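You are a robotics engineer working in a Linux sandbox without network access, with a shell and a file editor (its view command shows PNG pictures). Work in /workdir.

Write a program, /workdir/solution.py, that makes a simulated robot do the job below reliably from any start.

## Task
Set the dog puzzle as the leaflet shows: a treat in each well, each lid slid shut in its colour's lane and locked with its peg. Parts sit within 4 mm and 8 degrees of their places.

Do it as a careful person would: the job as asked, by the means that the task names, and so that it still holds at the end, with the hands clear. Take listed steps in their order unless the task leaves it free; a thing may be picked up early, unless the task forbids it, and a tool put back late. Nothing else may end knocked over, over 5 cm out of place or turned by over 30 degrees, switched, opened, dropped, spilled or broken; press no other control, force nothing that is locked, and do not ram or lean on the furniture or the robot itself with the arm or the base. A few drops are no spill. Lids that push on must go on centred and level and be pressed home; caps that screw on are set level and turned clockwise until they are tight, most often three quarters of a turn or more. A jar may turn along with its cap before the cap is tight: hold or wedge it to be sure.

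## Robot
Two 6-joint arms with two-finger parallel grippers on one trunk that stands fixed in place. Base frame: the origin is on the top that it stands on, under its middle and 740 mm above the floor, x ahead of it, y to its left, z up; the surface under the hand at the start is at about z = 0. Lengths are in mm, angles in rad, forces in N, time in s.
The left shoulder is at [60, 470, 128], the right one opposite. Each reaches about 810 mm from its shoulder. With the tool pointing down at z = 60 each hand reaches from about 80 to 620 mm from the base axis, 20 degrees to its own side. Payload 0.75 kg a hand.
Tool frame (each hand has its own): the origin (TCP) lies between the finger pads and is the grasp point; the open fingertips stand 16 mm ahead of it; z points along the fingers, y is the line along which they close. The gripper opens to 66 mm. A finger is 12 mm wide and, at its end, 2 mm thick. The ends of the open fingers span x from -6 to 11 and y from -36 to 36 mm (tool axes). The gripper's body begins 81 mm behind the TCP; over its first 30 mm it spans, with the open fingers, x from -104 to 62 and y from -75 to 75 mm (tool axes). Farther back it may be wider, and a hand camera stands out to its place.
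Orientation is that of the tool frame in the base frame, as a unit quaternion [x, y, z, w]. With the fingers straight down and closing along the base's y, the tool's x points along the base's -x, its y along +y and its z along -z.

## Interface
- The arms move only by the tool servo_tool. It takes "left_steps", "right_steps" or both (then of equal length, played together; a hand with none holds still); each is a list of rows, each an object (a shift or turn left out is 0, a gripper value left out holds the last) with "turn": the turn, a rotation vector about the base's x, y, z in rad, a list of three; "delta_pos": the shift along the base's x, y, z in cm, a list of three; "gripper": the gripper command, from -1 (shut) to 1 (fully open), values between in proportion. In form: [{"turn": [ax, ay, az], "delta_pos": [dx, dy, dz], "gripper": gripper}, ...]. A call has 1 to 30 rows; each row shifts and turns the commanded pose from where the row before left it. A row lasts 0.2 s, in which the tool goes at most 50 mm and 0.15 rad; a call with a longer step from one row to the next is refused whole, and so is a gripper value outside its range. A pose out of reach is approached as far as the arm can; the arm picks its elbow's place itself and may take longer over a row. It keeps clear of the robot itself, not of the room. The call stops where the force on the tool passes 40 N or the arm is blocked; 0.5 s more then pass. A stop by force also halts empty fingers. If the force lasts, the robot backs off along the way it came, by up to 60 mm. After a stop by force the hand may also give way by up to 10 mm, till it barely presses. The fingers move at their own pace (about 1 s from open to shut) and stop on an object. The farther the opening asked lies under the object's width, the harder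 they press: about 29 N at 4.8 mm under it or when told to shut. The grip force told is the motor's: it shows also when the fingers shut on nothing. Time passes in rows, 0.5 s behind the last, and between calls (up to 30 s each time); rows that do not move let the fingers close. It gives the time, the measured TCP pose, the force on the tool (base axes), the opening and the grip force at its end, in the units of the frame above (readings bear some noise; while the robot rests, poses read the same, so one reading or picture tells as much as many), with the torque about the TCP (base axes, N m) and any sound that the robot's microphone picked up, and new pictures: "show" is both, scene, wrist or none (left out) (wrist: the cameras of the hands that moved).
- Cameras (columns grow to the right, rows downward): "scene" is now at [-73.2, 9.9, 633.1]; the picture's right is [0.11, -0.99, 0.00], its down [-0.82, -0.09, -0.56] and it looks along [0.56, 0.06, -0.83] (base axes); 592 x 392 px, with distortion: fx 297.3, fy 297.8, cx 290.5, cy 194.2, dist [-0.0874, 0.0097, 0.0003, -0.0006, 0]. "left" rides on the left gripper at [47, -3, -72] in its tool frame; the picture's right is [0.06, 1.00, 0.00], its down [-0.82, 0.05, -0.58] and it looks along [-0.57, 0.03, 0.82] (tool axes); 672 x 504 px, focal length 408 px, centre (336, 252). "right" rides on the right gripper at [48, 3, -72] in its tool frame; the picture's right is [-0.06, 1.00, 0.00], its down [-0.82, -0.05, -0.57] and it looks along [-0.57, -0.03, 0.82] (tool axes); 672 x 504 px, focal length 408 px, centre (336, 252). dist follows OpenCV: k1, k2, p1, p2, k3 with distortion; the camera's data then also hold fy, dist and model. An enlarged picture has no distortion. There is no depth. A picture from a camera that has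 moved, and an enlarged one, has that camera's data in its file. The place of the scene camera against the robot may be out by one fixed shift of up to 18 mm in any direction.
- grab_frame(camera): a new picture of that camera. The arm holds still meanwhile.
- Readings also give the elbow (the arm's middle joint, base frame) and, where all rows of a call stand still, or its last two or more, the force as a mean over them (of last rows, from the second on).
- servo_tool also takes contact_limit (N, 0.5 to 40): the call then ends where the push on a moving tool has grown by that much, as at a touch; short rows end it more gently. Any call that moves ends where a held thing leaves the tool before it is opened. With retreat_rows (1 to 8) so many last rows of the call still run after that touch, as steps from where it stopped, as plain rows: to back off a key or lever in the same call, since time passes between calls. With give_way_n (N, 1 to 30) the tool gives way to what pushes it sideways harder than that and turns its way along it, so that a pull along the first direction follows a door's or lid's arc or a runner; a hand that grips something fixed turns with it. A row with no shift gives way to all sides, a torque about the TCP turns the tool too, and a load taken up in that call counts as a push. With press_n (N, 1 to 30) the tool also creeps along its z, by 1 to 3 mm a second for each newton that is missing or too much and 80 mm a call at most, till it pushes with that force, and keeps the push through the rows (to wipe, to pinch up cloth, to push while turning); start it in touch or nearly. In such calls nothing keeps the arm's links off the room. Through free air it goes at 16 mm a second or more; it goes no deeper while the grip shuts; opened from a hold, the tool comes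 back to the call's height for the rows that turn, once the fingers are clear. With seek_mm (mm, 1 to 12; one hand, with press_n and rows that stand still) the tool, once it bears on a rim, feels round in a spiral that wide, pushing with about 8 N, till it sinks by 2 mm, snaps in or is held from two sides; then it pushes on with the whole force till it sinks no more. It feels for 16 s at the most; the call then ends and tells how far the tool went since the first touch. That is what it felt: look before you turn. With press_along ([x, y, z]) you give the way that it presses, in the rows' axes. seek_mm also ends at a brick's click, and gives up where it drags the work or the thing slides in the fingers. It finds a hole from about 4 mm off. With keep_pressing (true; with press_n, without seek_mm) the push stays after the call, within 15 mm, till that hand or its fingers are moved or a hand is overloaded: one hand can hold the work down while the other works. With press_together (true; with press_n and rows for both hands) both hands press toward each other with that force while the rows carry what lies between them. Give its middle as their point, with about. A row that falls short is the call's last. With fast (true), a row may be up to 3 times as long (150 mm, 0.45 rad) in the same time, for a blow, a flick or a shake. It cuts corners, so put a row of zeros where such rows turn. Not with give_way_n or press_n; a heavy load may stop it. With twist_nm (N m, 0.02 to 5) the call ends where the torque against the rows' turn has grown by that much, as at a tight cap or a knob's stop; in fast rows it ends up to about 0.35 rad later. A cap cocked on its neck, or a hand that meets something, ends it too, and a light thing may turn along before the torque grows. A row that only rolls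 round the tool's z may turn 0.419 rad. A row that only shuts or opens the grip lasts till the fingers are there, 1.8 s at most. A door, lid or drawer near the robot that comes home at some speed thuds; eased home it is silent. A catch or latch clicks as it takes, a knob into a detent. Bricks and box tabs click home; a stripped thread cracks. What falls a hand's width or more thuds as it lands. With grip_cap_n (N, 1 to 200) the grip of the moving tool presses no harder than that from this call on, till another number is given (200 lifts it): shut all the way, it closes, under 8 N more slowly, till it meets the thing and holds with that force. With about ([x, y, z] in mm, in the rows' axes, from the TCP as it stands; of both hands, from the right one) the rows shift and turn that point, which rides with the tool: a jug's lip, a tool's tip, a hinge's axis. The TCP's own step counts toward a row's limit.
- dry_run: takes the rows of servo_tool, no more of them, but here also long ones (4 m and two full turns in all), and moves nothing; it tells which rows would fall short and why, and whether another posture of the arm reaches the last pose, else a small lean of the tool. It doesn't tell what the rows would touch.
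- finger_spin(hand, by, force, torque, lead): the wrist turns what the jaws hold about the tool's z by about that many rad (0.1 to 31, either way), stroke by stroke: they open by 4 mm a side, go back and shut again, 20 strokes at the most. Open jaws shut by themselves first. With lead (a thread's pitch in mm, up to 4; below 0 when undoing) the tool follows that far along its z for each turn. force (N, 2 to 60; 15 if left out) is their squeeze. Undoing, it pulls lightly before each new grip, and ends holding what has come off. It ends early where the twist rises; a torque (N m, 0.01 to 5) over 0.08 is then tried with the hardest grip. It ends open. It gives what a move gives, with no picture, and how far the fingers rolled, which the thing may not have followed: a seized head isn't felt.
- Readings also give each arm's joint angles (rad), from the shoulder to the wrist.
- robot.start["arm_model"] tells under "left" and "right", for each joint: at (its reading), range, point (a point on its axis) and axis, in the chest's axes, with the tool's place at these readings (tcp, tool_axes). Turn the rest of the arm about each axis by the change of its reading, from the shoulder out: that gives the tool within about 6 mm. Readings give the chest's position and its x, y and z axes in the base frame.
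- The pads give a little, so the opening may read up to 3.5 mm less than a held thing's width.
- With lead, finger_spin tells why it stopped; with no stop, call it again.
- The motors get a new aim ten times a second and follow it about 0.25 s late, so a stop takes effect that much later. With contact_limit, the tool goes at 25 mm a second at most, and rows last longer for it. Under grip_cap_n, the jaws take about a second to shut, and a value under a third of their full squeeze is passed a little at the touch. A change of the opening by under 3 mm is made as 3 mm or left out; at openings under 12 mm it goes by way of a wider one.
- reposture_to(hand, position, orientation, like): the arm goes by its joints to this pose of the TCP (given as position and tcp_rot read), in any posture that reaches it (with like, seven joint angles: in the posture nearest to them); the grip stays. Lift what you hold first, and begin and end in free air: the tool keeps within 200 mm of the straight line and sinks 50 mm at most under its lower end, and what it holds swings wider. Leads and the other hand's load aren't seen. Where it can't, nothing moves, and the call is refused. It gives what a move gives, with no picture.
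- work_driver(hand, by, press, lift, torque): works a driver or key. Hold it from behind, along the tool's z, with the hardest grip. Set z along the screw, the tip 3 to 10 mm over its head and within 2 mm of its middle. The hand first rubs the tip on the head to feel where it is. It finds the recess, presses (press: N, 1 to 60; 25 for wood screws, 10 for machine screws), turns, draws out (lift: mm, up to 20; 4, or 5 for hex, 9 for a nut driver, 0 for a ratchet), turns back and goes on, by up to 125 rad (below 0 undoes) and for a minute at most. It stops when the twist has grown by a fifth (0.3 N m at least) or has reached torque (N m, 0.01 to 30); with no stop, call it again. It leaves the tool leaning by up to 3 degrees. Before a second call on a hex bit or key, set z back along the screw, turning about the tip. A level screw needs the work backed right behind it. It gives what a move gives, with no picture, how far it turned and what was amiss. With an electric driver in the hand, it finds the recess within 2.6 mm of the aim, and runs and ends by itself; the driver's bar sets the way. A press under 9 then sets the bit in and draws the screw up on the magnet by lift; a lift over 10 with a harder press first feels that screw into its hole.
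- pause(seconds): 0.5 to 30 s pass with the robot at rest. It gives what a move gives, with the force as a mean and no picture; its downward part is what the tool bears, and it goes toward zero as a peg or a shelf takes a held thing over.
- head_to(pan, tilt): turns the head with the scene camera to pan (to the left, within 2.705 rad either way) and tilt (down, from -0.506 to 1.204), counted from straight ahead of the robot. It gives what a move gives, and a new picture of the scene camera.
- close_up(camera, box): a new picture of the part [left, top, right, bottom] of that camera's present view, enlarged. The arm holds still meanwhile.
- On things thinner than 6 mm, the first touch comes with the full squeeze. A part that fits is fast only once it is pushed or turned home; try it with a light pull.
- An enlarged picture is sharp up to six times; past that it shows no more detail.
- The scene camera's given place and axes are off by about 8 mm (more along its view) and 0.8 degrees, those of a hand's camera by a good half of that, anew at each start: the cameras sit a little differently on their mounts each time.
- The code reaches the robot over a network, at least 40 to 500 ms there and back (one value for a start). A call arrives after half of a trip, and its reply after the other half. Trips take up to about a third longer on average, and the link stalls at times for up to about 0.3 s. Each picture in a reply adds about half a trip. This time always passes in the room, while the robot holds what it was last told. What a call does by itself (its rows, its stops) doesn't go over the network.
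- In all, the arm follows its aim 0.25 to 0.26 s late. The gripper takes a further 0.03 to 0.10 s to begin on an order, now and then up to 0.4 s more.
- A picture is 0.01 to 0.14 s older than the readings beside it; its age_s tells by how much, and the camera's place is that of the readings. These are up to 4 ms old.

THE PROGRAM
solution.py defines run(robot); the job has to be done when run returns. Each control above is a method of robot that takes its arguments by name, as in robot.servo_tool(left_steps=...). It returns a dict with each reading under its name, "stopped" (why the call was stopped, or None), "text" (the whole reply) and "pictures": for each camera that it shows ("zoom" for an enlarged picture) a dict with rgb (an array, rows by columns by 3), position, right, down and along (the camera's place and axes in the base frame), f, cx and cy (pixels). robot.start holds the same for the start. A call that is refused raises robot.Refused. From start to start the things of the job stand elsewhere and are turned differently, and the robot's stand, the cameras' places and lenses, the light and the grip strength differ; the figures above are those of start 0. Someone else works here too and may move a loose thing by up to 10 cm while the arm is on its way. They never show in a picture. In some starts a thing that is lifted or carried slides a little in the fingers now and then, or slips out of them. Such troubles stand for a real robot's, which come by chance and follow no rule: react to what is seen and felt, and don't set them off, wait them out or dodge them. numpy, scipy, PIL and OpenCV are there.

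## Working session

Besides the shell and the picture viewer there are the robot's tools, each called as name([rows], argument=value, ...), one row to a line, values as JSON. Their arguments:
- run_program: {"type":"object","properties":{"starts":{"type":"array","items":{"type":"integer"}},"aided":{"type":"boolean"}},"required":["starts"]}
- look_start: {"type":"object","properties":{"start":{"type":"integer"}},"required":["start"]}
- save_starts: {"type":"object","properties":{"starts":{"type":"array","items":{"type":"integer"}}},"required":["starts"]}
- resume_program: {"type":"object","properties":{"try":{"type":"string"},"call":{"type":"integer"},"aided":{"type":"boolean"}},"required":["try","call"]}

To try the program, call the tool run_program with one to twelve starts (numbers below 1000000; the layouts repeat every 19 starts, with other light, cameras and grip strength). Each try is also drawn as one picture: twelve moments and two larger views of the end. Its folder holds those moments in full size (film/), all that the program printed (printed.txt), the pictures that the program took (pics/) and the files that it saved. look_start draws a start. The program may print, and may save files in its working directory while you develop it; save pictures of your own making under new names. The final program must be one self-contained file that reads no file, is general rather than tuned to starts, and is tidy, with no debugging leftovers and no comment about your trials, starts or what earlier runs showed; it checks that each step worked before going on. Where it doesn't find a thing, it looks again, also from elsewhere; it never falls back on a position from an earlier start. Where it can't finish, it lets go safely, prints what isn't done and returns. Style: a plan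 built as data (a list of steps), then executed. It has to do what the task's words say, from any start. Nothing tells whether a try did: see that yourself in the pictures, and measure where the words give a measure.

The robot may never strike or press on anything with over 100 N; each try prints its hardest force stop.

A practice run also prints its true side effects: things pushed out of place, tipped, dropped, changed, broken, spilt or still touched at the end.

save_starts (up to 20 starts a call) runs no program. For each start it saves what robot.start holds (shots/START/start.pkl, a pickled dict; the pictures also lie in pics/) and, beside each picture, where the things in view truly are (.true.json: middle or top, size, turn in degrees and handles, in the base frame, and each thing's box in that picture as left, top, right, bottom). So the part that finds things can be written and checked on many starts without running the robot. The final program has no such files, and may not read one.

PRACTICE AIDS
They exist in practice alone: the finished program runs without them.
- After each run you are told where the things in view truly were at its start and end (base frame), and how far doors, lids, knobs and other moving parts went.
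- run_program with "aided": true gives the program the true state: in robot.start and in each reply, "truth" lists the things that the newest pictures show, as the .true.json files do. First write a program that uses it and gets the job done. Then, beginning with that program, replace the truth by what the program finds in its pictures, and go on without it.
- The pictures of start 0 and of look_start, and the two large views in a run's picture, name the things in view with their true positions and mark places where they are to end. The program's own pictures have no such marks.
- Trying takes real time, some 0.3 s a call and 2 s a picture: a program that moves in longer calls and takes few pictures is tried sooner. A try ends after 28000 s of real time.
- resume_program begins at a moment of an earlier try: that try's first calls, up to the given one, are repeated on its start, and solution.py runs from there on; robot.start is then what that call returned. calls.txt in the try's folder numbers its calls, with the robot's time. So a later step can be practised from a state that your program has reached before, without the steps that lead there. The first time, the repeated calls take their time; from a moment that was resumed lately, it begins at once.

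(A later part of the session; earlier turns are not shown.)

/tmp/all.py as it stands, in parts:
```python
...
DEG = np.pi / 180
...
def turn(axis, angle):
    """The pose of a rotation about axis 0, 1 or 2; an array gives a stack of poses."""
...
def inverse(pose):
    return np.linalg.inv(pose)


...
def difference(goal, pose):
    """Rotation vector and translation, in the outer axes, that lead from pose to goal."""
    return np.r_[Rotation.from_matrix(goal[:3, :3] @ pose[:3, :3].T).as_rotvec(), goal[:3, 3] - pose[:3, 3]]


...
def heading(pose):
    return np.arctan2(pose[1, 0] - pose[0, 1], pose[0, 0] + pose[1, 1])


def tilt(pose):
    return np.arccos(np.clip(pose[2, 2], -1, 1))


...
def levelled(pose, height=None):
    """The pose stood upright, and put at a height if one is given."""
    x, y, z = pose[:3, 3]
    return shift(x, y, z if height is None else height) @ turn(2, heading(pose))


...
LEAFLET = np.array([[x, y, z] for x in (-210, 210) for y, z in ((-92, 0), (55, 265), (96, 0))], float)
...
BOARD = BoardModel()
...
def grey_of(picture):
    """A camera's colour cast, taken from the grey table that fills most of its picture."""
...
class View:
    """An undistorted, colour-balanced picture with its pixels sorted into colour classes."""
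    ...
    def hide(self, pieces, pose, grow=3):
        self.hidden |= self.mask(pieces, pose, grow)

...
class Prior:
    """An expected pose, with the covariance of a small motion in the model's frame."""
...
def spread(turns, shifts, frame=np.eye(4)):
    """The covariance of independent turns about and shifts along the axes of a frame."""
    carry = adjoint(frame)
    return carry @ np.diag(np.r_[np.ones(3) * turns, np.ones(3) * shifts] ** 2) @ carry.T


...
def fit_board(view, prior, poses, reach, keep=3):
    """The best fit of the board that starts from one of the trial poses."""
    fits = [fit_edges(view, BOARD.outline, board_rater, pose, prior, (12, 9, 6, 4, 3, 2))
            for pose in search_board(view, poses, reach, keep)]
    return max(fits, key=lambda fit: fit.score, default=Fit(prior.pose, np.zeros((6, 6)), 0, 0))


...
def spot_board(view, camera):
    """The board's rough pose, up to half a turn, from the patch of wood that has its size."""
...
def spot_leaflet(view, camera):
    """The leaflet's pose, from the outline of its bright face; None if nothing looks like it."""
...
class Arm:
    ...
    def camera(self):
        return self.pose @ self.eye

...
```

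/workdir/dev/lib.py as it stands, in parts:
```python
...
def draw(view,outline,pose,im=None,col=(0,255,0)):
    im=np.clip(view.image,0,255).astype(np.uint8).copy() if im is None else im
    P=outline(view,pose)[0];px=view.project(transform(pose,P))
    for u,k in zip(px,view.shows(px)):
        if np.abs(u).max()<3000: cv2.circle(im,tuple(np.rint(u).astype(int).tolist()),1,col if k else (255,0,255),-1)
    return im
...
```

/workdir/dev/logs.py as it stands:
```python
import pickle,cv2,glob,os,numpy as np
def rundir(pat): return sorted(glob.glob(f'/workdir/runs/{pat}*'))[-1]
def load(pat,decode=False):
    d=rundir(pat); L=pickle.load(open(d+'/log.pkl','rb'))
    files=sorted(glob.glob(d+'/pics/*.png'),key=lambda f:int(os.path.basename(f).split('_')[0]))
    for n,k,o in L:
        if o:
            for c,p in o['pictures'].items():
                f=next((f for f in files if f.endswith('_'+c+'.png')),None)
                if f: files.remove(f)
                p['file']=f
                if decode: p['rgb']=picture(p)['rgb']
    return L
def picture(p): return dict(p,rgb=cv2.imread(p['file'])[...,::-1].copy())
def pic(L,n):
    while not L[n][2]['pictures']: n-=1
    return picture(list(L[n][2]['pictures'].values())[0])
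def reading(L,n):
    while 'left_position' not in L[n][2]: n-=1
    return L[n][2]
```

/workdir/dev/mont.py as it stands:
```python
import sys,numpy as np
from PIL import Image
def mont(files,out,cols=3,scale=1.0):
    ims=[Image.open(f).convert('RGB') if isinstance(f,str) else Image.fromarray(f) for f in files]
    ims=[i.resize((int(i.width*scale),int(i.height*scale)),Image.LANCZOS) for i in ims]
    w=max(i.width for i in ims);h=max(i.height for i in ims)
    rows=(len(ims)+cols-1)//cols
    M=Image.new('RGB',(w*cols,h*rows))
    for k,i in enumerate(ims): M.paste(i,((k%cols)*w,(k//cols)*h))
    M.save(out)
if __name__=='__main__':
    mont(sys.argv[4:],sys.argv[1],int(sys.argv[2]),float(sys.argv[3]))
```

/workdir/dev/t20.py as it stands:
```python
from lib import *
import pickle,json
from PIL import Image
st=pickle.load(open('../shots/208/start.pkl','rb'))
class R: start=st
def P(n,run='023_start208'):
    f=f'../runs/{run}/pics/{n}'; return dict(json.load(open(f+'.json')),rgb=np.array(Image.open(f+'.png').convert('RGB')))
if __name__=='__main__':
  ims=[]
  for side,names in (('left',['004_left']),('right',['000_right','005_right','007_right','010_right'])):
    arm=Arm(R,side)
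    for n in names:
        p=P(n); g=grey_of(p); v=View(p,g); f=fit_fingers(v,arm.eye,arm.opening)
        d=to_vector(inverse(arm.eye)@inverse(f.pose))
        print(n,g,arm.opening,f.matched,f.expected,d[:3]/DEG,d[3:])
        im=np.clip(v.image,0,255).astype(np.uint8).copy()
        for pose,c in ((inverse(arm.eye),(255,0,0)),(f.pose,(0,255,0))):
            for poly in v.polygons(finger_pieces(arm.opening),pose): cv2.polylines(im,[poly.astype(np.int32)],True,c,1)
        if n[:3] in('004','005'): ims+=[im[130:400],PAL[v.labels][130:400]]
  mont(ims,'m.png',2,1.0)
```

View /workdir/dev/m.png

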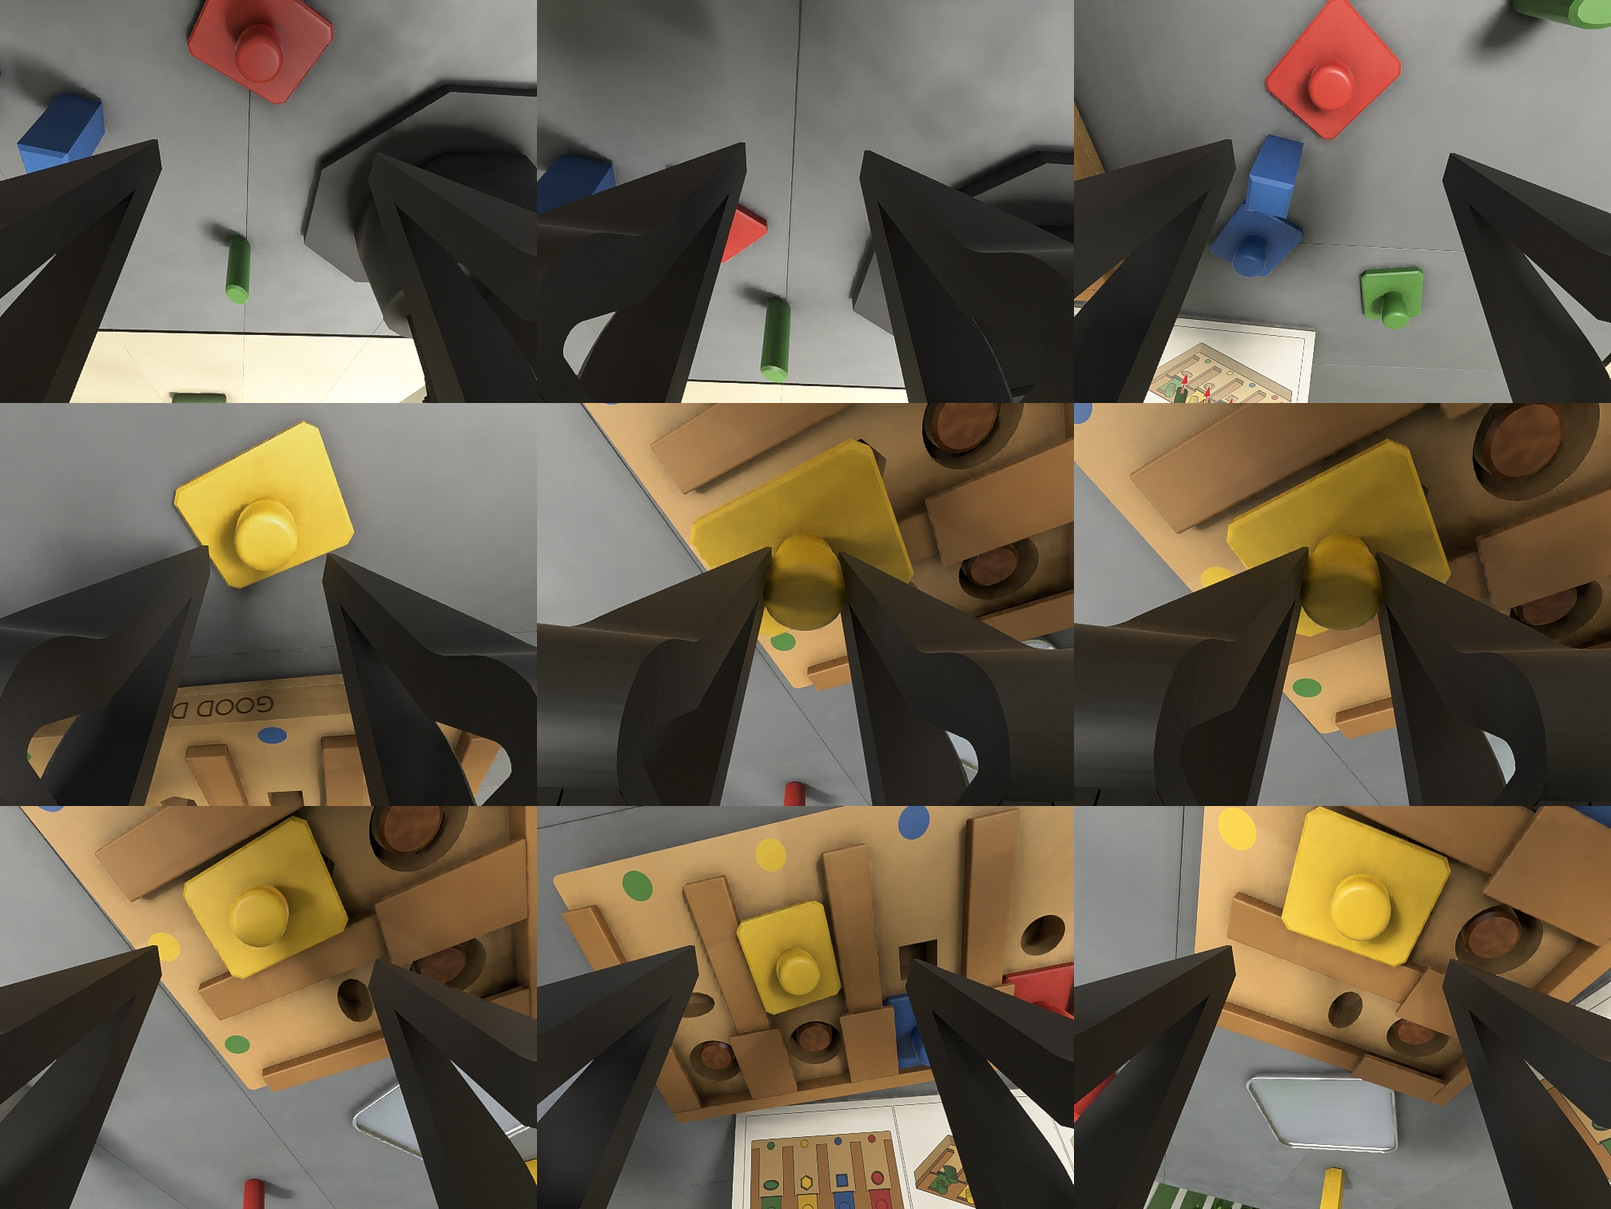

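run_program(starts=[400,401,402,403,404,405,406,407,408,409,410,411])

```text
start 400: the program ran to its end; ended at 1026 s after 693 calls; force stops 0; side effects: none; picture: runs/028_start400/film.png
truly, at the start (base frame, mm): dog puzzle board middle [325.0, 127.0, 21.0], turned -89.0 degrees; dog treat middle [333.0, -144.0, 12.0], turned -59.0 degrees; red sliding lid middle [207.0, 349.0, 16.0], turned 61.0 degrees; round peg middle [148.0, -213.0, 26.0], turned 40.0 degrees; dog treat middle [364.0, -196.0, 12.0], turned -59.0 degrees; blue sliding lid middle [384.0, 376.0, 16.0], turned -124.0 degrees; square peg middle [311.0, 399.0, 26.0], turned 78.0 degrees; dog treat middle [385.0, -113.0, 12.0], turned -59.0 degrees; yellow sliding lid middle [133.0, 172.0, 16.0], turned 20.0 degrees; six-sided peg middle [436.0, -288.0, 26.0], turned 102.0 degrees; dog treat middle [415.0, -165.0, 12.0], turned -59.0 degrees; green sliding lid middle [439.0, 488.0, 16.0], turned -81.0 degrees; oval peg middle [217.0, 528.0, 26.0], turned 107.0 degrees; leaflet middle [569.0, 204.0, 133.0], turned -96.0 degrees; treat dish middle [374.0, -155.0, 4.0], turned -59.0 degrees
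truly, at the end (base frame, mm): dog puzzle board middle [325.0, 127.0, 21.0], turned -89.0 degrees; red sliding lid middle [372.0, 241.0, 46.0], turned -89.0 degrees; round peg middle [321.0, 240.0, 36.0], turned -98.0 degrees; blue sliding lid middle [374.0, 167.0, 46.0], turned -89.0 degrees; square peg middle [323.0, 164.0, 36.0], turned -179.0 degrees; yellow sliding lid middle [376.0, 91.0, 46.0], turned -89.0 degrees; six-sided peg middle [325.0, 89.0, 36.0], turned -90.0 degrees; green sliding lid middle [378.0, 15.0, 46.0], turned 91.0 degrees; oval peg middle [326.0, 14.0, 36.0], turned -88.0 degrees; leaflet middle [569.0, 204.0, 133.0], turned -96.0 degrees; treat dish middle [374.0, -155.0, 4.0], turned -59.0 degrees
The puzzle is set.

start 401: the program ran to its end; ended at 802 s after 545 calls; force stops 0; side effects: none; picture: runs/028_start401/film.png
truly, at the start (base frame, mm): dog puzzle board middle [251.0, -2.0, 21.0], turned -15.0 degrees; dog treat middle [377.0, -257.0, 12.0], turned -97.0 degrees; red sliding lid middle [303.0, 280.0, 16.0], turned -100.0 degrees; round peg middle [160.0, -174.0, 26.0], turned 167.0 degrees; dog treat middle [370.0, -317.0, 12.0], turned -97.0 degrees; blue sliding lid middle [568.0, 229.0, 16.0], turned -64.0 degrees; square peg middle [334.0, 350.0, 26.0], turned -115.0 degrees; dog treat middle [437.0, -264.0, 12.0], turned -97.0 degrees; yellow sliding lid middle [137.0, 274.0, 16.0], turned -4.0 degrees; six-sided peg middle [298.0, -176.0, 26.0], turned -93.0 degrees; dog treat middle [430.0, -324.0, 12.0], turned -97.0 degrees; green sliding lid middle [375.0, 186.0, 16.0], turned 24.0 degrees; oval peg middle [444.0, 243.0, 26.0], turned -144.0 degrees; treat dish middle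 [403.0, -291.0, 4.0], turned -97.0 degrees; leaflet middle [637.0, -56.0, 133.0], turned -100.0 degrees
truly, at the end (base frame, mm): dog puzzle board middle [251.0, -2.0, 21.0], turned -15.0 degrees; dog treat middle [154.0, 73.0, 18.0], turned 22.0 degrees; red sliding lid middle [155.0, 74.0, 46.0], turned 165.0 degrees; round peg middle [142.0, 25.0, 36.0], turned 165.0 degrees; dog treat middle [299.0, 36.0, 18.0], turned -129.0 degrees; blue sliding lid middle [227.0, 55.0, 46.0], turned -15.0 degrees; square peg middle [214.0, 7.0, 36.0], turned 76.0 degrees; dog treat middle [227.0, 53.0, 18.0], turned -6.0 degrees; yellow sliding lid middle [301.0, 36.0, 46.0], turned 165.0 degrees; six-sided peg middle [287.0, -13.0, 36.0], turned -75.0 degrees; dog treat middle [372.0, 15.0, 18.0], turned 67.0 degrees; green sliding lid middle [373.0, 17.0, 46.0], turned -15.0 degrees; oval peg middle [359.0, -31.0, 36.0], turned 166.0 degrees; treat dish middle [403.0, -291.0, 4.0], turned -97.0 degrees
The puzzle is set.

start 402: the program ran to its end; ended at 1068 s after 580 calls; force stops 0; side effects: none; picture: runs/028_start402/film.png
truly, at the start (base frame, mm): dog puzzle board middle [348.0, 52.0, 21.0], turned -87.0 degrees; dog treat middle [326.0, -209.0, 12.0], turned -74.0 degrees; red sliding lid middle [508.0, 308.0, 16.0], turned 82.0 degrees; round peg middle [188.0, -115.0, 26.0], turned 54.0 degrees; dog treat middle [342.0, -266.0, 12.0], turned -74.0 degrees; blue sliding lid middle [291.0, 490.0, 16.0], turned 17.0 degrees; square peg middle [192.0, 170.0, 26.0], turned -125.0 degrees; dog treat middle [383.0, -192.0, 12.0], turned -74.0 degrees; yellow sliding lid middle [171.0, 85.0, 16.0], turned -154.0 degrees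; six-sided peg middle [484.0, -149.0, 26.0], turned 50.0 degrees; dog treat middle [400.0, -250.0, 12.0], turned -74.0 degrees; green sliding lid middle [173.0, 270.0, 16.0], turned -108.0 degrees; oval peg middle [177.0, -1.0, 26.0], turned 75.0 degrees; treat dish middle [363.0, -229.0, 4.0], turned -74.0 degrees; leaflet middle [650.0, -13.0, 133.0], turned -94.0 degrees
truly, at the end (base frame, mm): dog puzzle board middle [348.0, 52.0, 21.0], turned -87.0 degrees; red sliding lid middle [393.0, 166.0, 46.0], turned 93.0 degrees; round peg middle [342.0, 165.0, 36.0], turned 81.0 degrees; blue sliding lid middle [396.0, 92.0, 46.0], turned -87.0 degrees; square peg middle [346.0, 89.0, 36.0], turned 3.0 degrees; yellow sliding lid middle [400.0, 16.0, 46.0], turned 93.0 degrees; six-sided peg middle [349.0, 15.0, 36.0], turned 92.0 degrees; green sliding lid middle [403.0, -58.0, 46.0], turned 93.0 degrees; oval peg middle [353.0, -61.0, 36.0], turned 93.0 degrees; treat dish middle [363.0, -229.0, 4.0], turned -74.0 degrees
The puzzle is set.

start 403: the program ran to its end; ended at 1107 s after 664 calls; force stops 0; side effects: none; picture: runs/028_start403/film.png
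truly, at the start (base frame, mm): dog puzzle board middle [354.0, 22.0, 21.0], turned -15.0 degrees; dog treat middle [285.0, -238.0, 12.0], turned -86.0 degrees; red sliding lid middle [412.0, 428.0, 16.0], turned -179.0 degrees; round peg middle [439.0, -208.0, 26.0], turned -114.0 degrees; dog treat middle [290.0, -298.0, 12.0], turned -86.0 degrees; blue sliding lid middle [322.0, 263.0, 16.0], turned -164.0 degrees; square peg middle [242.0, 414.0, 26.0], turned 80.0 degrees; dog treat middle [345.0, -233.0, 12.0], turned -86.0 degrees; yellow sliding lid middle [302.0, 397.0, 16.0], turned -5.0 degrees; six-sided peg middle [47.0, -108.0, 26.0], turned -42.0 degrees; dog treat middle [349.0, -293.0, 12.0], turned -86.0 degrees; green sliding lid middle [487.0, 266.0, 16.0], turned 137.0 degrees; oval peg middle [258.0, 242.0, 26.0], turned -169.0 degrees; treat dish middle [317.0, -266.0, 4.0], turned -86.0 degrees; leaflet middle [660.0, 152.0, 133.0], turned -91.0 degrees
truly, at the end (base frame, mm): dog puzzle board middle [354.0, 22.0, 21.0], turned -15.0 degrees; dog treat middle [332.0, 77.0, 18.0], turned -131.0 degrees; red sliding lid middle [259.0, 100.0, 46.0], turned 165.0 degrees; round peg middle [245.0, 51.0, 36.0], turned -70.0 degrees; blue sliding lid middle [331.0, 81.0, 46.0], turned 165.0 degrees; square peg middle [317.0, 31.0, 36.0], turned 165.0 degrees; dog treat middle [258.0, 98.0, 18.0], turned -8.0 degrees; yellow sliding lid middle [404.0, 60.0, 46.0], turned -15.0 degrees; six-sided peg middle [390.0, 12.0, 36.0], turned -16.0 degrees; green sliding lid middle [477.0, 41.0, 46.0], turned 165.0 degrees; oval peg middle [462.0, -8.0, 36.0], turned -16.0 degrees; treat dish middle [317.0, -266.0, 4.0], turned -86.0 degrees
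The puzzle is set.

start 404: the program ran to its end; ended at 919 s after 580 calls; force stops 0; side effects: none; picture: runs/028_start404/film.png
truly, at the start (base frame, mm): dog puzzle board middle [244.0, -10.0, 21.0], turned -90.0 degrees; dog treat middle [329.0, -245.0, 12.0], turned -116.0 degrees; red sliding lid middle [152.0, 361.0, 16.0], turned -171.0 degrees; round peg middle [383.0, -108.0, 26.0], turned 158.0 degrees; dog treat middle [303.0, -299.0, 12.0], turned -116.0 degrees; blue sliding lid middle [-65.0, 173.0, 16.0], turned 6.0 degrees; square peg middle [157.0, 191.0, 26.0], turned -110.0 degrees; dog treat middle [383.0, -272.0, 12.0], turned -116.0 degrees; yellow sliding lid middle [262.0, 261.0, 16.0], turned -33.0 degrees; six-sided peg middle [97.0, -43.0, 26.0], turned -79.0 degrees; dog treat middle [357.0, -326.0, 12.0], turned -116.0 degrees; green sliding lid middle [55.0, 94.0, 16.0], turned 66.0 degrees; oval peg middle [414.0, 149.0, 26.0], turned 157.0 degrees; leaflet middle [554.0, -101.0, 133.0], turned -91.0 degrees; treat dish middle [343.0, -285.0, 4.0], turned -116.0 degrees
truly, at the end (base frame, mm): dog puzzle board middle [244.0, -10.0, 21.0], turned -90.0 degrees; red sliding lid middle [294.0, 103.0, 46.0], turned 90.0 degrees; round peg middle [243.0, 102.0, 36.0], turned 173.0 degrees; blue sliding lid middle [294.0, 26.0, 46.0], turned -90.0 degrees; square peg middle [243.0, 28.0, 36.0], turned 90.0 degrees; yellow sliding lid middle [294.0, -48.0, 46.0], turned -90.0 degrees; six-sided peg middle [243.0, -48.0, 36.0], turned -90.0 degrees; green sliding lid middle [294.0, -124.0, 46.0], turned 90.0 degrees; oval peg middle [243.0, -123.0, 36.0], turned 90.0 degrees; treat dish middle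 [343.0, -285.0, 4.0], turned -116.0 degrees; leaflet middle [554.0, -101.0, 133.0], turned -91.0 degrees
The puzzle is set.

start 405: the program ran to its end; ended at 1038 s after 626 calls; force stops 0; side effects: none; picture: runs/028_start405/film.png
truly, at the start (base frame, mm): dog puzzle board middle [294.0, -10.0, 21.0], turned -90.0 degrees; dog treat middle [201.0, -269.0, 12.0], turned -80.0 degrees; red sliding lid middle [364.0, 205.0, 16.0], turned -47.0 degrees; round peg middle [433.0, 47.0, 26.0], turned -77.0 degrees; dog treat middle [212.0, -328.0, 12.0], turned -80.0 degrees; blue sliding lid middle [337.0, 303.0, 16.0], turned -162.0 degrees; square peg middle [152.0, 28.0, 26.0], turned -94.0 degrees; dog treat middle [260.0, -259.0, 12.0], turned -80.0 degrees; yellow sliding lid middle [213.0, 244.0, 16.0], turned -45.0 degrees; six-sided peg middle [119.0, -294.0, 26.0], turned -102.0 degrees; dog treat middle [271.0, -318.0, 12.0], turned -80.0 degrees; green sliding lid middle [233.0, 374.0, 16.0], turned -65.0 degrees; oval peg middle [139.0, 174.0, 26.0], turned 15.0 degrees; treat dish middle [236.0, -294.0, 4.0], turned -80.0 degrees; leaflet middle [594.0, -30.0, 133.0], turned -90.0 degrees
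truly, at the end (base frame, mm): dog puzzle board middle [294.0, -10.0, 21.0], turned -90.0 degrees; dog treat middle [341.0, 27.0, 18.0], turned 145.0 degrees; red sliding lid middle [344.0, 102.0, 46.0], turned -90.0 degrees; round peg middle [293.0, 103.0, 36.0], turned -80.0 degrees; dog treat middle [341.0, -124.0, 18.0], turned -37.0 degrees; blue sliding lid middle [344.0, 27.0, 46.0], turned 90.0 degrees; square peg middle [293.0, 27.0, 36.0], turned 0.0 degrees; dog treat middle [341.0, 103.0, 18.0], turned 100.0 degrees; yellow sliding lid middle [344.0, -47.0, 46.0], turned -90.0 degrees; six-sided peg middle [293.0, -48.0, 36.0], turned -150.0 degrees; dog treat middle [343.0, -48.0, 18.0], turned -149.0 degrees; green sliding lid middle [344.0, -122.0, 46.0], turned 91.0 degrees; oval peg middle [293.0, -122.0, 36.0], turned -89.0 degrees; treat dish middle [236.0, -294.0, 4.0], turned -80.0 degrees
While trying to lay the red lid into its lane: the red lid is not where it was.
The puzzle is set.

start 406: the program ran to its end; ended at 1341 s after 672 calls; force stops 0; side effects: none; picture: runs/028_start406/film.png
truly, at the start (base frame, mm): dog puzzle board middle [358.0, 104.0, 21.0], turned 176.0 degrees; dog treat middle [265.0, -191.0, 12.0], turned -87.0 degrees; red sliding lid middle [396.0, 451.0, 16.0], turned 11.0 degrees; round peg middle [517.0, -146.0, 26.0], turned 109.0 degrees; dog treat middle [269.0, -251.0, 12.0], turned -87.0 degrees; blue sliding lid middle [173.0, 313.0, 16.0], turned -21.0 degrees; square peg middle [124.0, 223.0, 26.0], turned 174.0 degrees; dog treat middle [325.0, -188.0, 12.0], turned -87.0 degrees; yellow sliding lid middle [220.0, 445.0, 16.0], turned 75.0 degrees; six-sided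 peg middle [430.0, -57.0, 26.0], turned 84.0 degrees; dog treat middle [328.0, -248.0, 12.0], turned -87.0 degrees; green sliding lid middle [578.0, 324.0, 16.0], turned -27.0 degrees; oval peg middle [320.0, -58.0, 26.0], turned 147.0 degrees; treat dish middle [297.0, -220.0, 4.0], turned -87.0 degrees; leaflet middle [653.0, 39.0, 133.0], turned -91.0 degrees
truly, at the end (base frame, mm): dog puzzle board middle [358.0, 104.0, 21.0], turned 176.0 degrees; dog treat middle [393.0, 53.0, 18.0], turned 24.0 degrees; red sliding lid middle [466.0, 46.0, 46.0], turned -4.0 degrees; round peg middle [470.0, 97.0, 36.0], turned -165.0 degrees; dog treat middle [243.0, 63.0, 18.0], turned 60.0 degrees; blue sliding lid middle [392.0, 51.0, 46.0], turned -4.0 degrees; square peg middle [396.0, 103.0, 36.0], turned 86.0 degrees; dog treat middle [466.0, 49.0, 18.0], turned 95.0 degrees; yellow sliding lid middle [318.0, 56.0, 46.0], turned 176.0 degrees; six-sided peg middle [321.0, 107.0, 36.0], turned 116.0 degrees; dog treat middle [316.0, 59.0, 18.0], turned -97.0 degrees; green sliding lid middle [242.0, 62.0, 46.0], turned 176.0 degrees; oval peg middle [246.0, 113.0, 36.0], turned -4.0 degrees; treat dish middle [297.0, -219.0, 4.0], turned -87.0 degrees
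While trying to lay the red lid into its lane: the red lid is not where it was.
The puzzle is set.

start 407: the program ran to its end; ended at 940 s after 570 calls; force stops 0; side effects: none; picture: runs/028_start407/film.png
truly, at the start (base frame, mm): dog puzzle board middle [347.0, -80.0, 21.0], turned 15.0 degrees; dog treat middle [344.0, -338.0, 12.0], turned -81.0 degrees; red sliding lid middle [374.0, 366.0, 16.0], turned -41.0 degrees; round peg middle [119.0, -220.0, 26.0], turned 95.0 degrees; dog treat middle [354.0, -397.0, 12.0], turned -81.0 degrees; blue sliding lid middle [435.0, 178.0, 16.0], turned -69.0 degrees; square peg middle [85.0, 164.0, 26.0], turned -120.0 degrees; dog treat middle [404.0, -329.0, 12.0], turned -81.0 degrees; yellow sliding lid middle [190.0, 148.0, 16.0], turned -158.0 degrees; six-sided peg middle [123.0, -44.0, 26.0], turned -174.0 degrees; dog treat middle [413.0, -388.0, 12.0], turned -81.0 degrees; green sliding lid middle [313.0, 123.0, 16.0], turned 7.0 degrees; oval peg middle [392.0, 250.0, 26.0], turned 61.0 degrees; treat dish middle [379.0, -363.0, 4.0], turned -81.0 degrees; leaflet middle [667.0, -62.0, 133.0], turned -88.0 degrees
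truly, at the end (base frame, mm): dog puzzle board middle [347.0, -80.0, 21.0], turned 15.0 degrees; dog treat middle [297.0, -44.0, 18.0], turned 40.0 degrees; red sliding lid middle [226.0, -60.0, 46.0], turned 15.0 degrees; round peg middle [238.0, -110.0, 36.0], turned -114.0 degrees; dog treat middle [443.0, -6.0, 18.0], turned -84.0 degrees; blue sliding lid middle [298.0, -41.0, 46.0], turned 15.0 degrees; square peg middle [311.0, -90.0, 36.0], turned 15.0 degrees; dog treat middle [225.0, -62.0, 18.0], turned 145.0 degrees; yellow sliding lid middle [370.0, -23.0, 46.0], turned -165.0 degrees; six-sided peg middle [384.0, -72.0, 36.0], turned -46.0 degrees; dog treat middle [370.0, -25.0, 18.0], turned -85.0 degrees; green sliding lid middle [442.0, -4.0, 46.0], turned -165.0 degrees; oval peg middle [456.0, -53.0, 36.0], turned -165.0 degrees; treat dish middle [378.0, -363.0, 4.0], turned -81.0 degrees
The puzzle is set.

start 408: the program ran to its end; ended at 483 s after 166 calls; force stops 0; side effects: none; picture: runs/028_start408/film.png
truly, at the start (base frame, mm): dog puzzle board middle [361.0, -124.0, 21.0], turned -179.0 degrees; dog treat middle [363.0, -334.0, 12.0], turned -99.0 degrees; red sliding lid middle [359.0, 201.0, 16.0], turned 98.0 degrees; round peg middle [132.0, -110.0, 26.0], turned -86.0 degrees; dog treat middle [353.0, -393.0, 12.0], turned -99.0 degrees; blue sliding lid middle [579.0, 169.0, 16.0], turned -101.0 degrees; square peg middle [345.0, 97.0, 26.0], turned -111.0 degrees; dog treat middle [422.0, -344.0, 12.0], turned -99.0 degrees; yellow sliding lid middle [467.0, 46.0, 16.0], turned -72.0 degrees; six-sided peg middle [238.0, -332.0, 26.0], turned 112.0 degrees; dog treat middle [412.0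, -403.0, 12.0], turned -99.0 degrees; green sliding lid middle [253.0, 82.0, 16.0], turned -126.0 degrees; oval peg middle [307.0, 291.0, 26.0], turned 6.0 degrees; treat dish middle [388.0, -368.0, 4.0], turned -99.0 degrees; leaflet middle [664.0, -125.0, 133.0], turned -88.0 degrees
truly, at the end (base frame, mm): dog puzzle board middle [361.0, -124.0, 21.0], turned -179.0 degrees; dog treat middle [363.0, -334.0, 12.0], turned -99.0 degrees; red sliding lid middle [359.0, 201.0, 16.0], turned 98.0 degrees; round peg middle [132.0, -110.0, 26.0], turned -86.0 degrees; dog treat middle [353.0, -393.0, 12.0], turned -99.0 degrees; blue sliding lid middle [579.0, 169.0, 16.0], turned -101.0 degrees; square peg middle [345.0, 97.0, 26.0], turned -111.0 degrees; dog treat middle [422.0, -344.0, 12.0], turned -99.0 degrees; yellow sliding lid middle [467.0, 46.0, 16.0], turned -72.0 degrees; six-sided peg middle [238.0, -332.0, 26.0], turned 112.0 degrees; dog treat middle [412.0, -403.0, 12.0], turned -99.0 degrees; green sliding lid middle [253.0, 82.0, 16.0], turned -126.0 degrees; oval peg middle [307.0, 291.0, 26.0], turned 6.0 degrees; treat dish middle [388.0, -368.0, 4.0], turned -99.0 degrees
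Starting the measurements again: the board was moved while the arms were measured against it.
Starting the measurements again: the board was moved while the arms were measured against it.
Starting the measurements again: the board was moved while the arms were measured against it.
Starting the measurements again: the board was moved while the arms were measured against it.
Giving up: the arms could not be measured against the board.
Not done: put a treat into the red lane's well; put a treat into the blue lane's well; put a treat into the yellow lane's well; put a treat into the green lane's well; lay the red lid into its lane; slide the red lid shut; lay the blue lid into its lane; slide the blue lid shut; lay the yellow lid into its lane; slide the yellow lid shut; lay the green lid into its lane; slide the green lid shut; lock the red lid with its peg; lock the blue lid with its peg; lock the yellow lid with its peg; lock the green lid with its peg.

start 409: the program ran to its end; ended at 953 s after 591 calls; force stops 0; side effects: none; picture: runs/028_start409/film.png
truly, at the start (base frame, mm): dog puzzle board middle [310.0, -34.0, 21.0], turned -89.0 degrees; dog treat middle [281.0, -303.0, 12.0], turned -81.0 degrees; red sliding lid middle [280.0, 184.0, 16.0], turned 4.0 degrees; round peg middle [189.0, -290.0, 26.0], turned -18.0 degrees; dog treat middle [290.0, -362.0, 12.0], turned -81.0 degrees; blue sliding lid middle [-13.0, 257.0, 16.0], turned 8.0 degrees; square peg middle [441.0, 137.0, 26.0], turned -80.0 degrees; dog treat middle [340.0, -294.0, 12.0], turned -81.0 degrees; yellow sliding lid middle [445.0, 261.0, 16.0], turned -77.0 degrees; six-sided peg middle [476.0, -142.0, 26.0], turned 167.0 degrees; dog treat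 middle [350.0, -353.0, 12.0], turned -81.0 degrees; green sliding lid middle [138.0, 94.0, 16.0], turned -77.0 degrees; oval peg middle [442.0, 26.0, 26.0], turned -70.0 degrees; treat dish middle [315.0, -328.0, 4.0], turned -81.0 degrees; leaflet middle [615.0, 17.0, 133.0], turned -88.0 degrees
truly, at the end (base frame, mm): dog puzzle board middle [310.0, -35.0, 21.0], turned -89.0 degrees; red sliding lid middle [359.0, 78.0, 46.0], turned 91.0 degrees; round peg middle [308.0, 77.0, 36.0], turned 118.0 degrees; blue sliding lid middle [359.0, 3.0, 46.0], turned 91.0 degrees; square peg middle [308.0, 3.0, 36.0], turned -89.0 degrees; yellow sliding lid middle [360.0, -71.0, 46.0], turned -89.0 degrees; six-sided peg middle [309.0, -72.0, 36.0], turned 151.0 degrees; green sliding lid middle [361.0, -147.0, 46.0], turned -89.0 degrees; oval peg middle [310.0, -147.0, 36.0], turned -90.0 degrees; treat dish middle [315.0, -328.0, 4.0], turned -81.0 degrees
The puzzle is set.

start 410: the program ran to its end; ended at 920 s after 551 calls; force stops 0; side effects: none; picture: runs/028_start410/film.png
truly, at the start (base frame, mm): dog puzzle board middle [360.0, -49.0, 21.0], turned -88.0 degrees; dog treat middle [354.0, -341.0, 12.0], turned -85.0 degrees; red sliding lid middle [116.0, -17.0, 16.0], turned 48.0 degrees; round peg middle [270.0, -376.0, 26.0], turned -54.0 degrees; dog treat middle [360.0, -400.0, 12.0], turned -85.0 degrees; blue sliding lid middle [291.0, 211.0, 16.0], turned 61.0 degrees; square peg middle [216.0, 76.0, 26.0], turned -104.0 degrees; dog treat middle [414.0, -335.0, 12.0], turned -85.0 degrees; yellow sliding lid middle [147.0, 296.0, 16.0], turned 68.0 degrees; six-sided peg middle [520.0, -304.0, 26.0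], turned 81.0 degrees; dog treat middle [419.0, -395.0, 12.0], turned -85.0 degrees; green sliding lid middle [501.0, -28.0, 16.0], turned 6.0 degrees; oval peg middle [174.0, -169.0, 26.0], turned 143.0 degrees; treat dish middle [387.0, -368.0, 4.0], turned -85.0 degrees
truly, at the end (base frame, mm): dog puzzle board middle [360.0, -49.0, 21.0], turned -88.0 degrees; red sliding lid middle [406.0, 64.0, 46.0], turned -88.0 degrees; round peg middle [355.0, 63.0, 36.0], turned 114.0 degrees; blue sliding lid middle [408.0, -10.0, 46.0], turned -89.0 degrees; square peg middle [358.0, -11.0, 36.0], turned 3.0 degrees; yellow sliding lid middle [411.0, -84.0, 46.0], turned -88.0 degrees; six-sided peg middle [360.0, -87.0, 36.0], turned 32.0 degrees; green sliding lid middle [414.0, -159.0, 46.0], turned 92.0 degrees; oval peg middle [363.0, -162.0, 36.0], turned -88.0 degrees; treat dish middle [387.0, -368.0, 4.0], turned -85.0 degrees
The puzzle is set.

start 411: the program ran to its end; ended at 1090 s after 510 calls; force stops 0; side effects: none; picture: runs/028_start411/film.png
truly, at the start (base frame, mm): dog puzzle board middle [172.0, 13.0, 21.0], turned 91.0 degrees; dog treat middle [301.0, -215.0, 12.0], turned -118.0 degrees; red sliding lid middle [368.0, 35.0, 16.0], turned -94.0 degrees; round peg middle [415.0, -116.0, 26.0], turned -133.0 degrees; dog treat middle [273.0, -268.0, 12.0], turned -118.0 degrees; blue sliding lid middle [130.0, 301.0, 16.0], turned -85.0 degrees; square peg middle [437.0, 180.0, 26.0], turned -43.0 degrees; dog treat middle [354.0, -243.0, 12.0], turned -118.0 degrees; yellow sliding lid middle [428.0, 350.0, 16.0], turned -24.0 degrees; six-sided peg middle [481.0, -251.0, 26.0], turned 34.0 degrees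; dog treat middle [326.0, -296.0, 12.0], turned -118.0 degrees; green sliding lid middle [332.0, 203.0, 16.0], turned -88.0 degrees; oval peg middle [309.0, 326.0, 26.0], turned -115.0 degrees; treat dish middle [313.0, -256.0, 4.0], turned -118.0 degrees; leaflet middle [668.0, 12.0, 133.0], turned -89.0 degrees
truly, at the end (base frame, mm): dog puzzle board middle [172.0, 13.0, 21.0], turned 91.0 degrees; red sliding lid middle [123.0, -99.0, 46.0], turned -89.0 degrees; round peg middle [174.0, -100.0, 36.0], turned -128.0 degrees; blue sliding lid middle [122.0, -26.0, 46.0], turned 91.0 degrees; square peg middle [173.0, -24.0, 36.0], turned 90.0 degrees; yellow sliding lid middle [121.0, 49.0, 46.0], turned -89.0 degrees; six-sided peg middle [172.0, 50.0, 36.0], turned 151.0 degrees; green sliding lid middle [120.0, 124.0, 46.0], turned -89.0 degrees; oval peg middle [171.0, 126.0, 36.0], turned 90.0 degrees; treat dish middle [313.0, -256.0, 4.0], turned -118.0 degrees
The puzzle is set.
```

```bash
cd /workdir; cp solution.py dev/final_028.py; cd runs/028_start408/pics; ls *scene.png *zoom.png | tr '\n' ' '; grep -E "head_to|close_up" ../calls.txt | head -20; python /workdir/dev/mont.py /workdir/dev/m.png 4 0.75 $(ls *scene.png *zoom.png | sed -n 2,9p)
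```

```text
000_scene.png 006_scene.png 007_zoom.png 058_scene.png 059_zoom.png 062_scene.png 063_zoom.png 107_scene.png 108_zoom.png 111_scene.png 112_zoom.png 154_scene.png 155_zoom.png 158_scene.png 159_zoom.png 199_scene.png 200_zoom.png 5 12.9 s head_to
6 13.7 s close_up
42 126.6 s head_to
43 127.4 s close_up
46 131.2 s head_to
47 131.9 s close_up
83 245.2 s head_to
84 245.9 s close_up
87 249.7 s head_to
88 250.4 s close_up
124 363.3 s head_to
125 364.0 s close_up
128 367.8 s head_to
129 368.6 s close_up
165 481.7 s head_to
166 482.4 s close_up
```

View /workdir/dev/m.png

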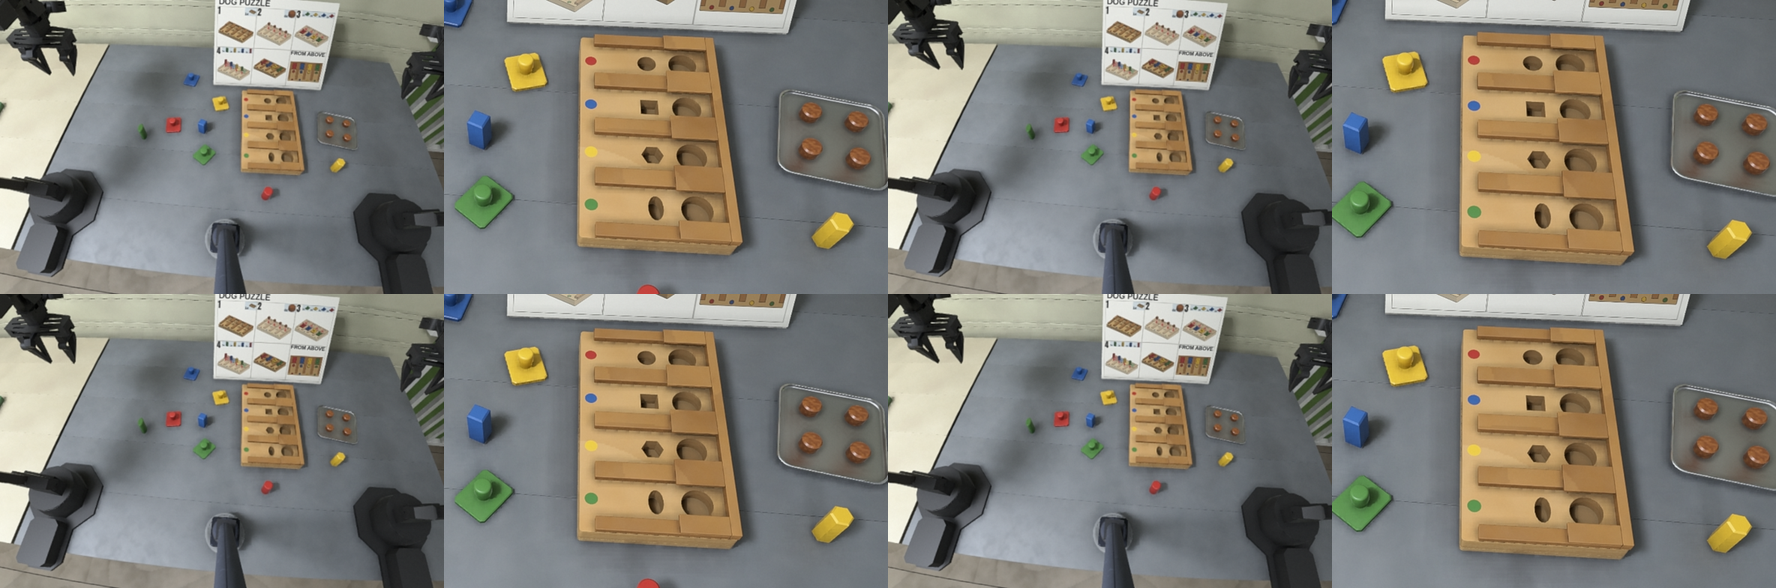

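```bash
cd /workdir/dev; cat > t24.py <<'EOF'
from lib import *
from t20 import P
run='028_start408'
grey=grey_of(P('000_scene',run))
def sight(n,z,err,unc=1.0,verbose=True):
    view=View(P(n,run),grey); camera=view.read@err
    lf=spot_leaflet(view,camera)
    if lf is not None: view.hide([LEAFLET],inverse(camera)@lf,1)
    rough=spot_board(view,camera); zoom=View(P(z,run),grey); fits=[]
    for pose in inverse(camera) @ rough @ turn(2, np.array([0, np.pi])):
        prior = Prior(pose, spread([unc * DEG] * 2 + [0.1], [30, 30, 15 * unc]))
        fits.append(fit_board(zoom, prior, pose @ turn(2, np.arange(-8, 9, 2) * DEG), 60))
    fit=max(fits,key=lambda f:f.matched); B=camera@fit.pose
    print(n,'rough',rough[:3,3],'%.0f'%(heading(rough)/DEG),[(f.matched,f.expected) for f in fits],B[:3,3],'%.2f tilt %.2f'%(heading(B)/DEG,tilt(B)/DEG))
    return view.read,fit.pose,draw(zoom,BOARD.outline,fit.pose)
ims=[]
for a,b,c,d in (('006','007','058','059'),('062','063','107','108')):
    read,seen,im=sight(a+'_scene',b+'_zoom',np.eye(4)); ims.append(im)
    board=levelled(read@seen,0); err=inverse(read)@board@inverse(seen)
    read,again,im=sight(c+'_scene',d+'_zoom',err); ims.append(im)
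    print('  diff',difference(levelled(read @ err @ again, 0), board) * [150, 150, 150, 1, 1, 0])
mont(ims[:2],'m.png',2,1.3)
EOF
python t24.py
```

```text
006_scene rough [ 328. -128.    0.] 5 [(196, 716), (400, 687)] [ 279.67 -133.36  -27.1 ] -178.99 tilt 0.82
058_scene rough [ 352. -136.    0.] 5 [(230, 716), (692, 716)] [ 354.64 -131.9     0.33] -178.94 tilt 0.14
  diff [ 0.    0.    0.12 74.97  1.46  0.  ]
062_scene rough [ 328. -128.    0.] 5 [(199, 716), (398, 687)] [ 279.66 -133.34  -27.12] -178.99 tilt 0.83
107_scene rough [ 352. -136.    0.] 5 [(231, 716), (696, 716)] [ 354.63 -131.9     0.37] -178.94 tilt 0.15
  diff [ 0.    0.    0.13 74.97  1.44  0.  ]
```

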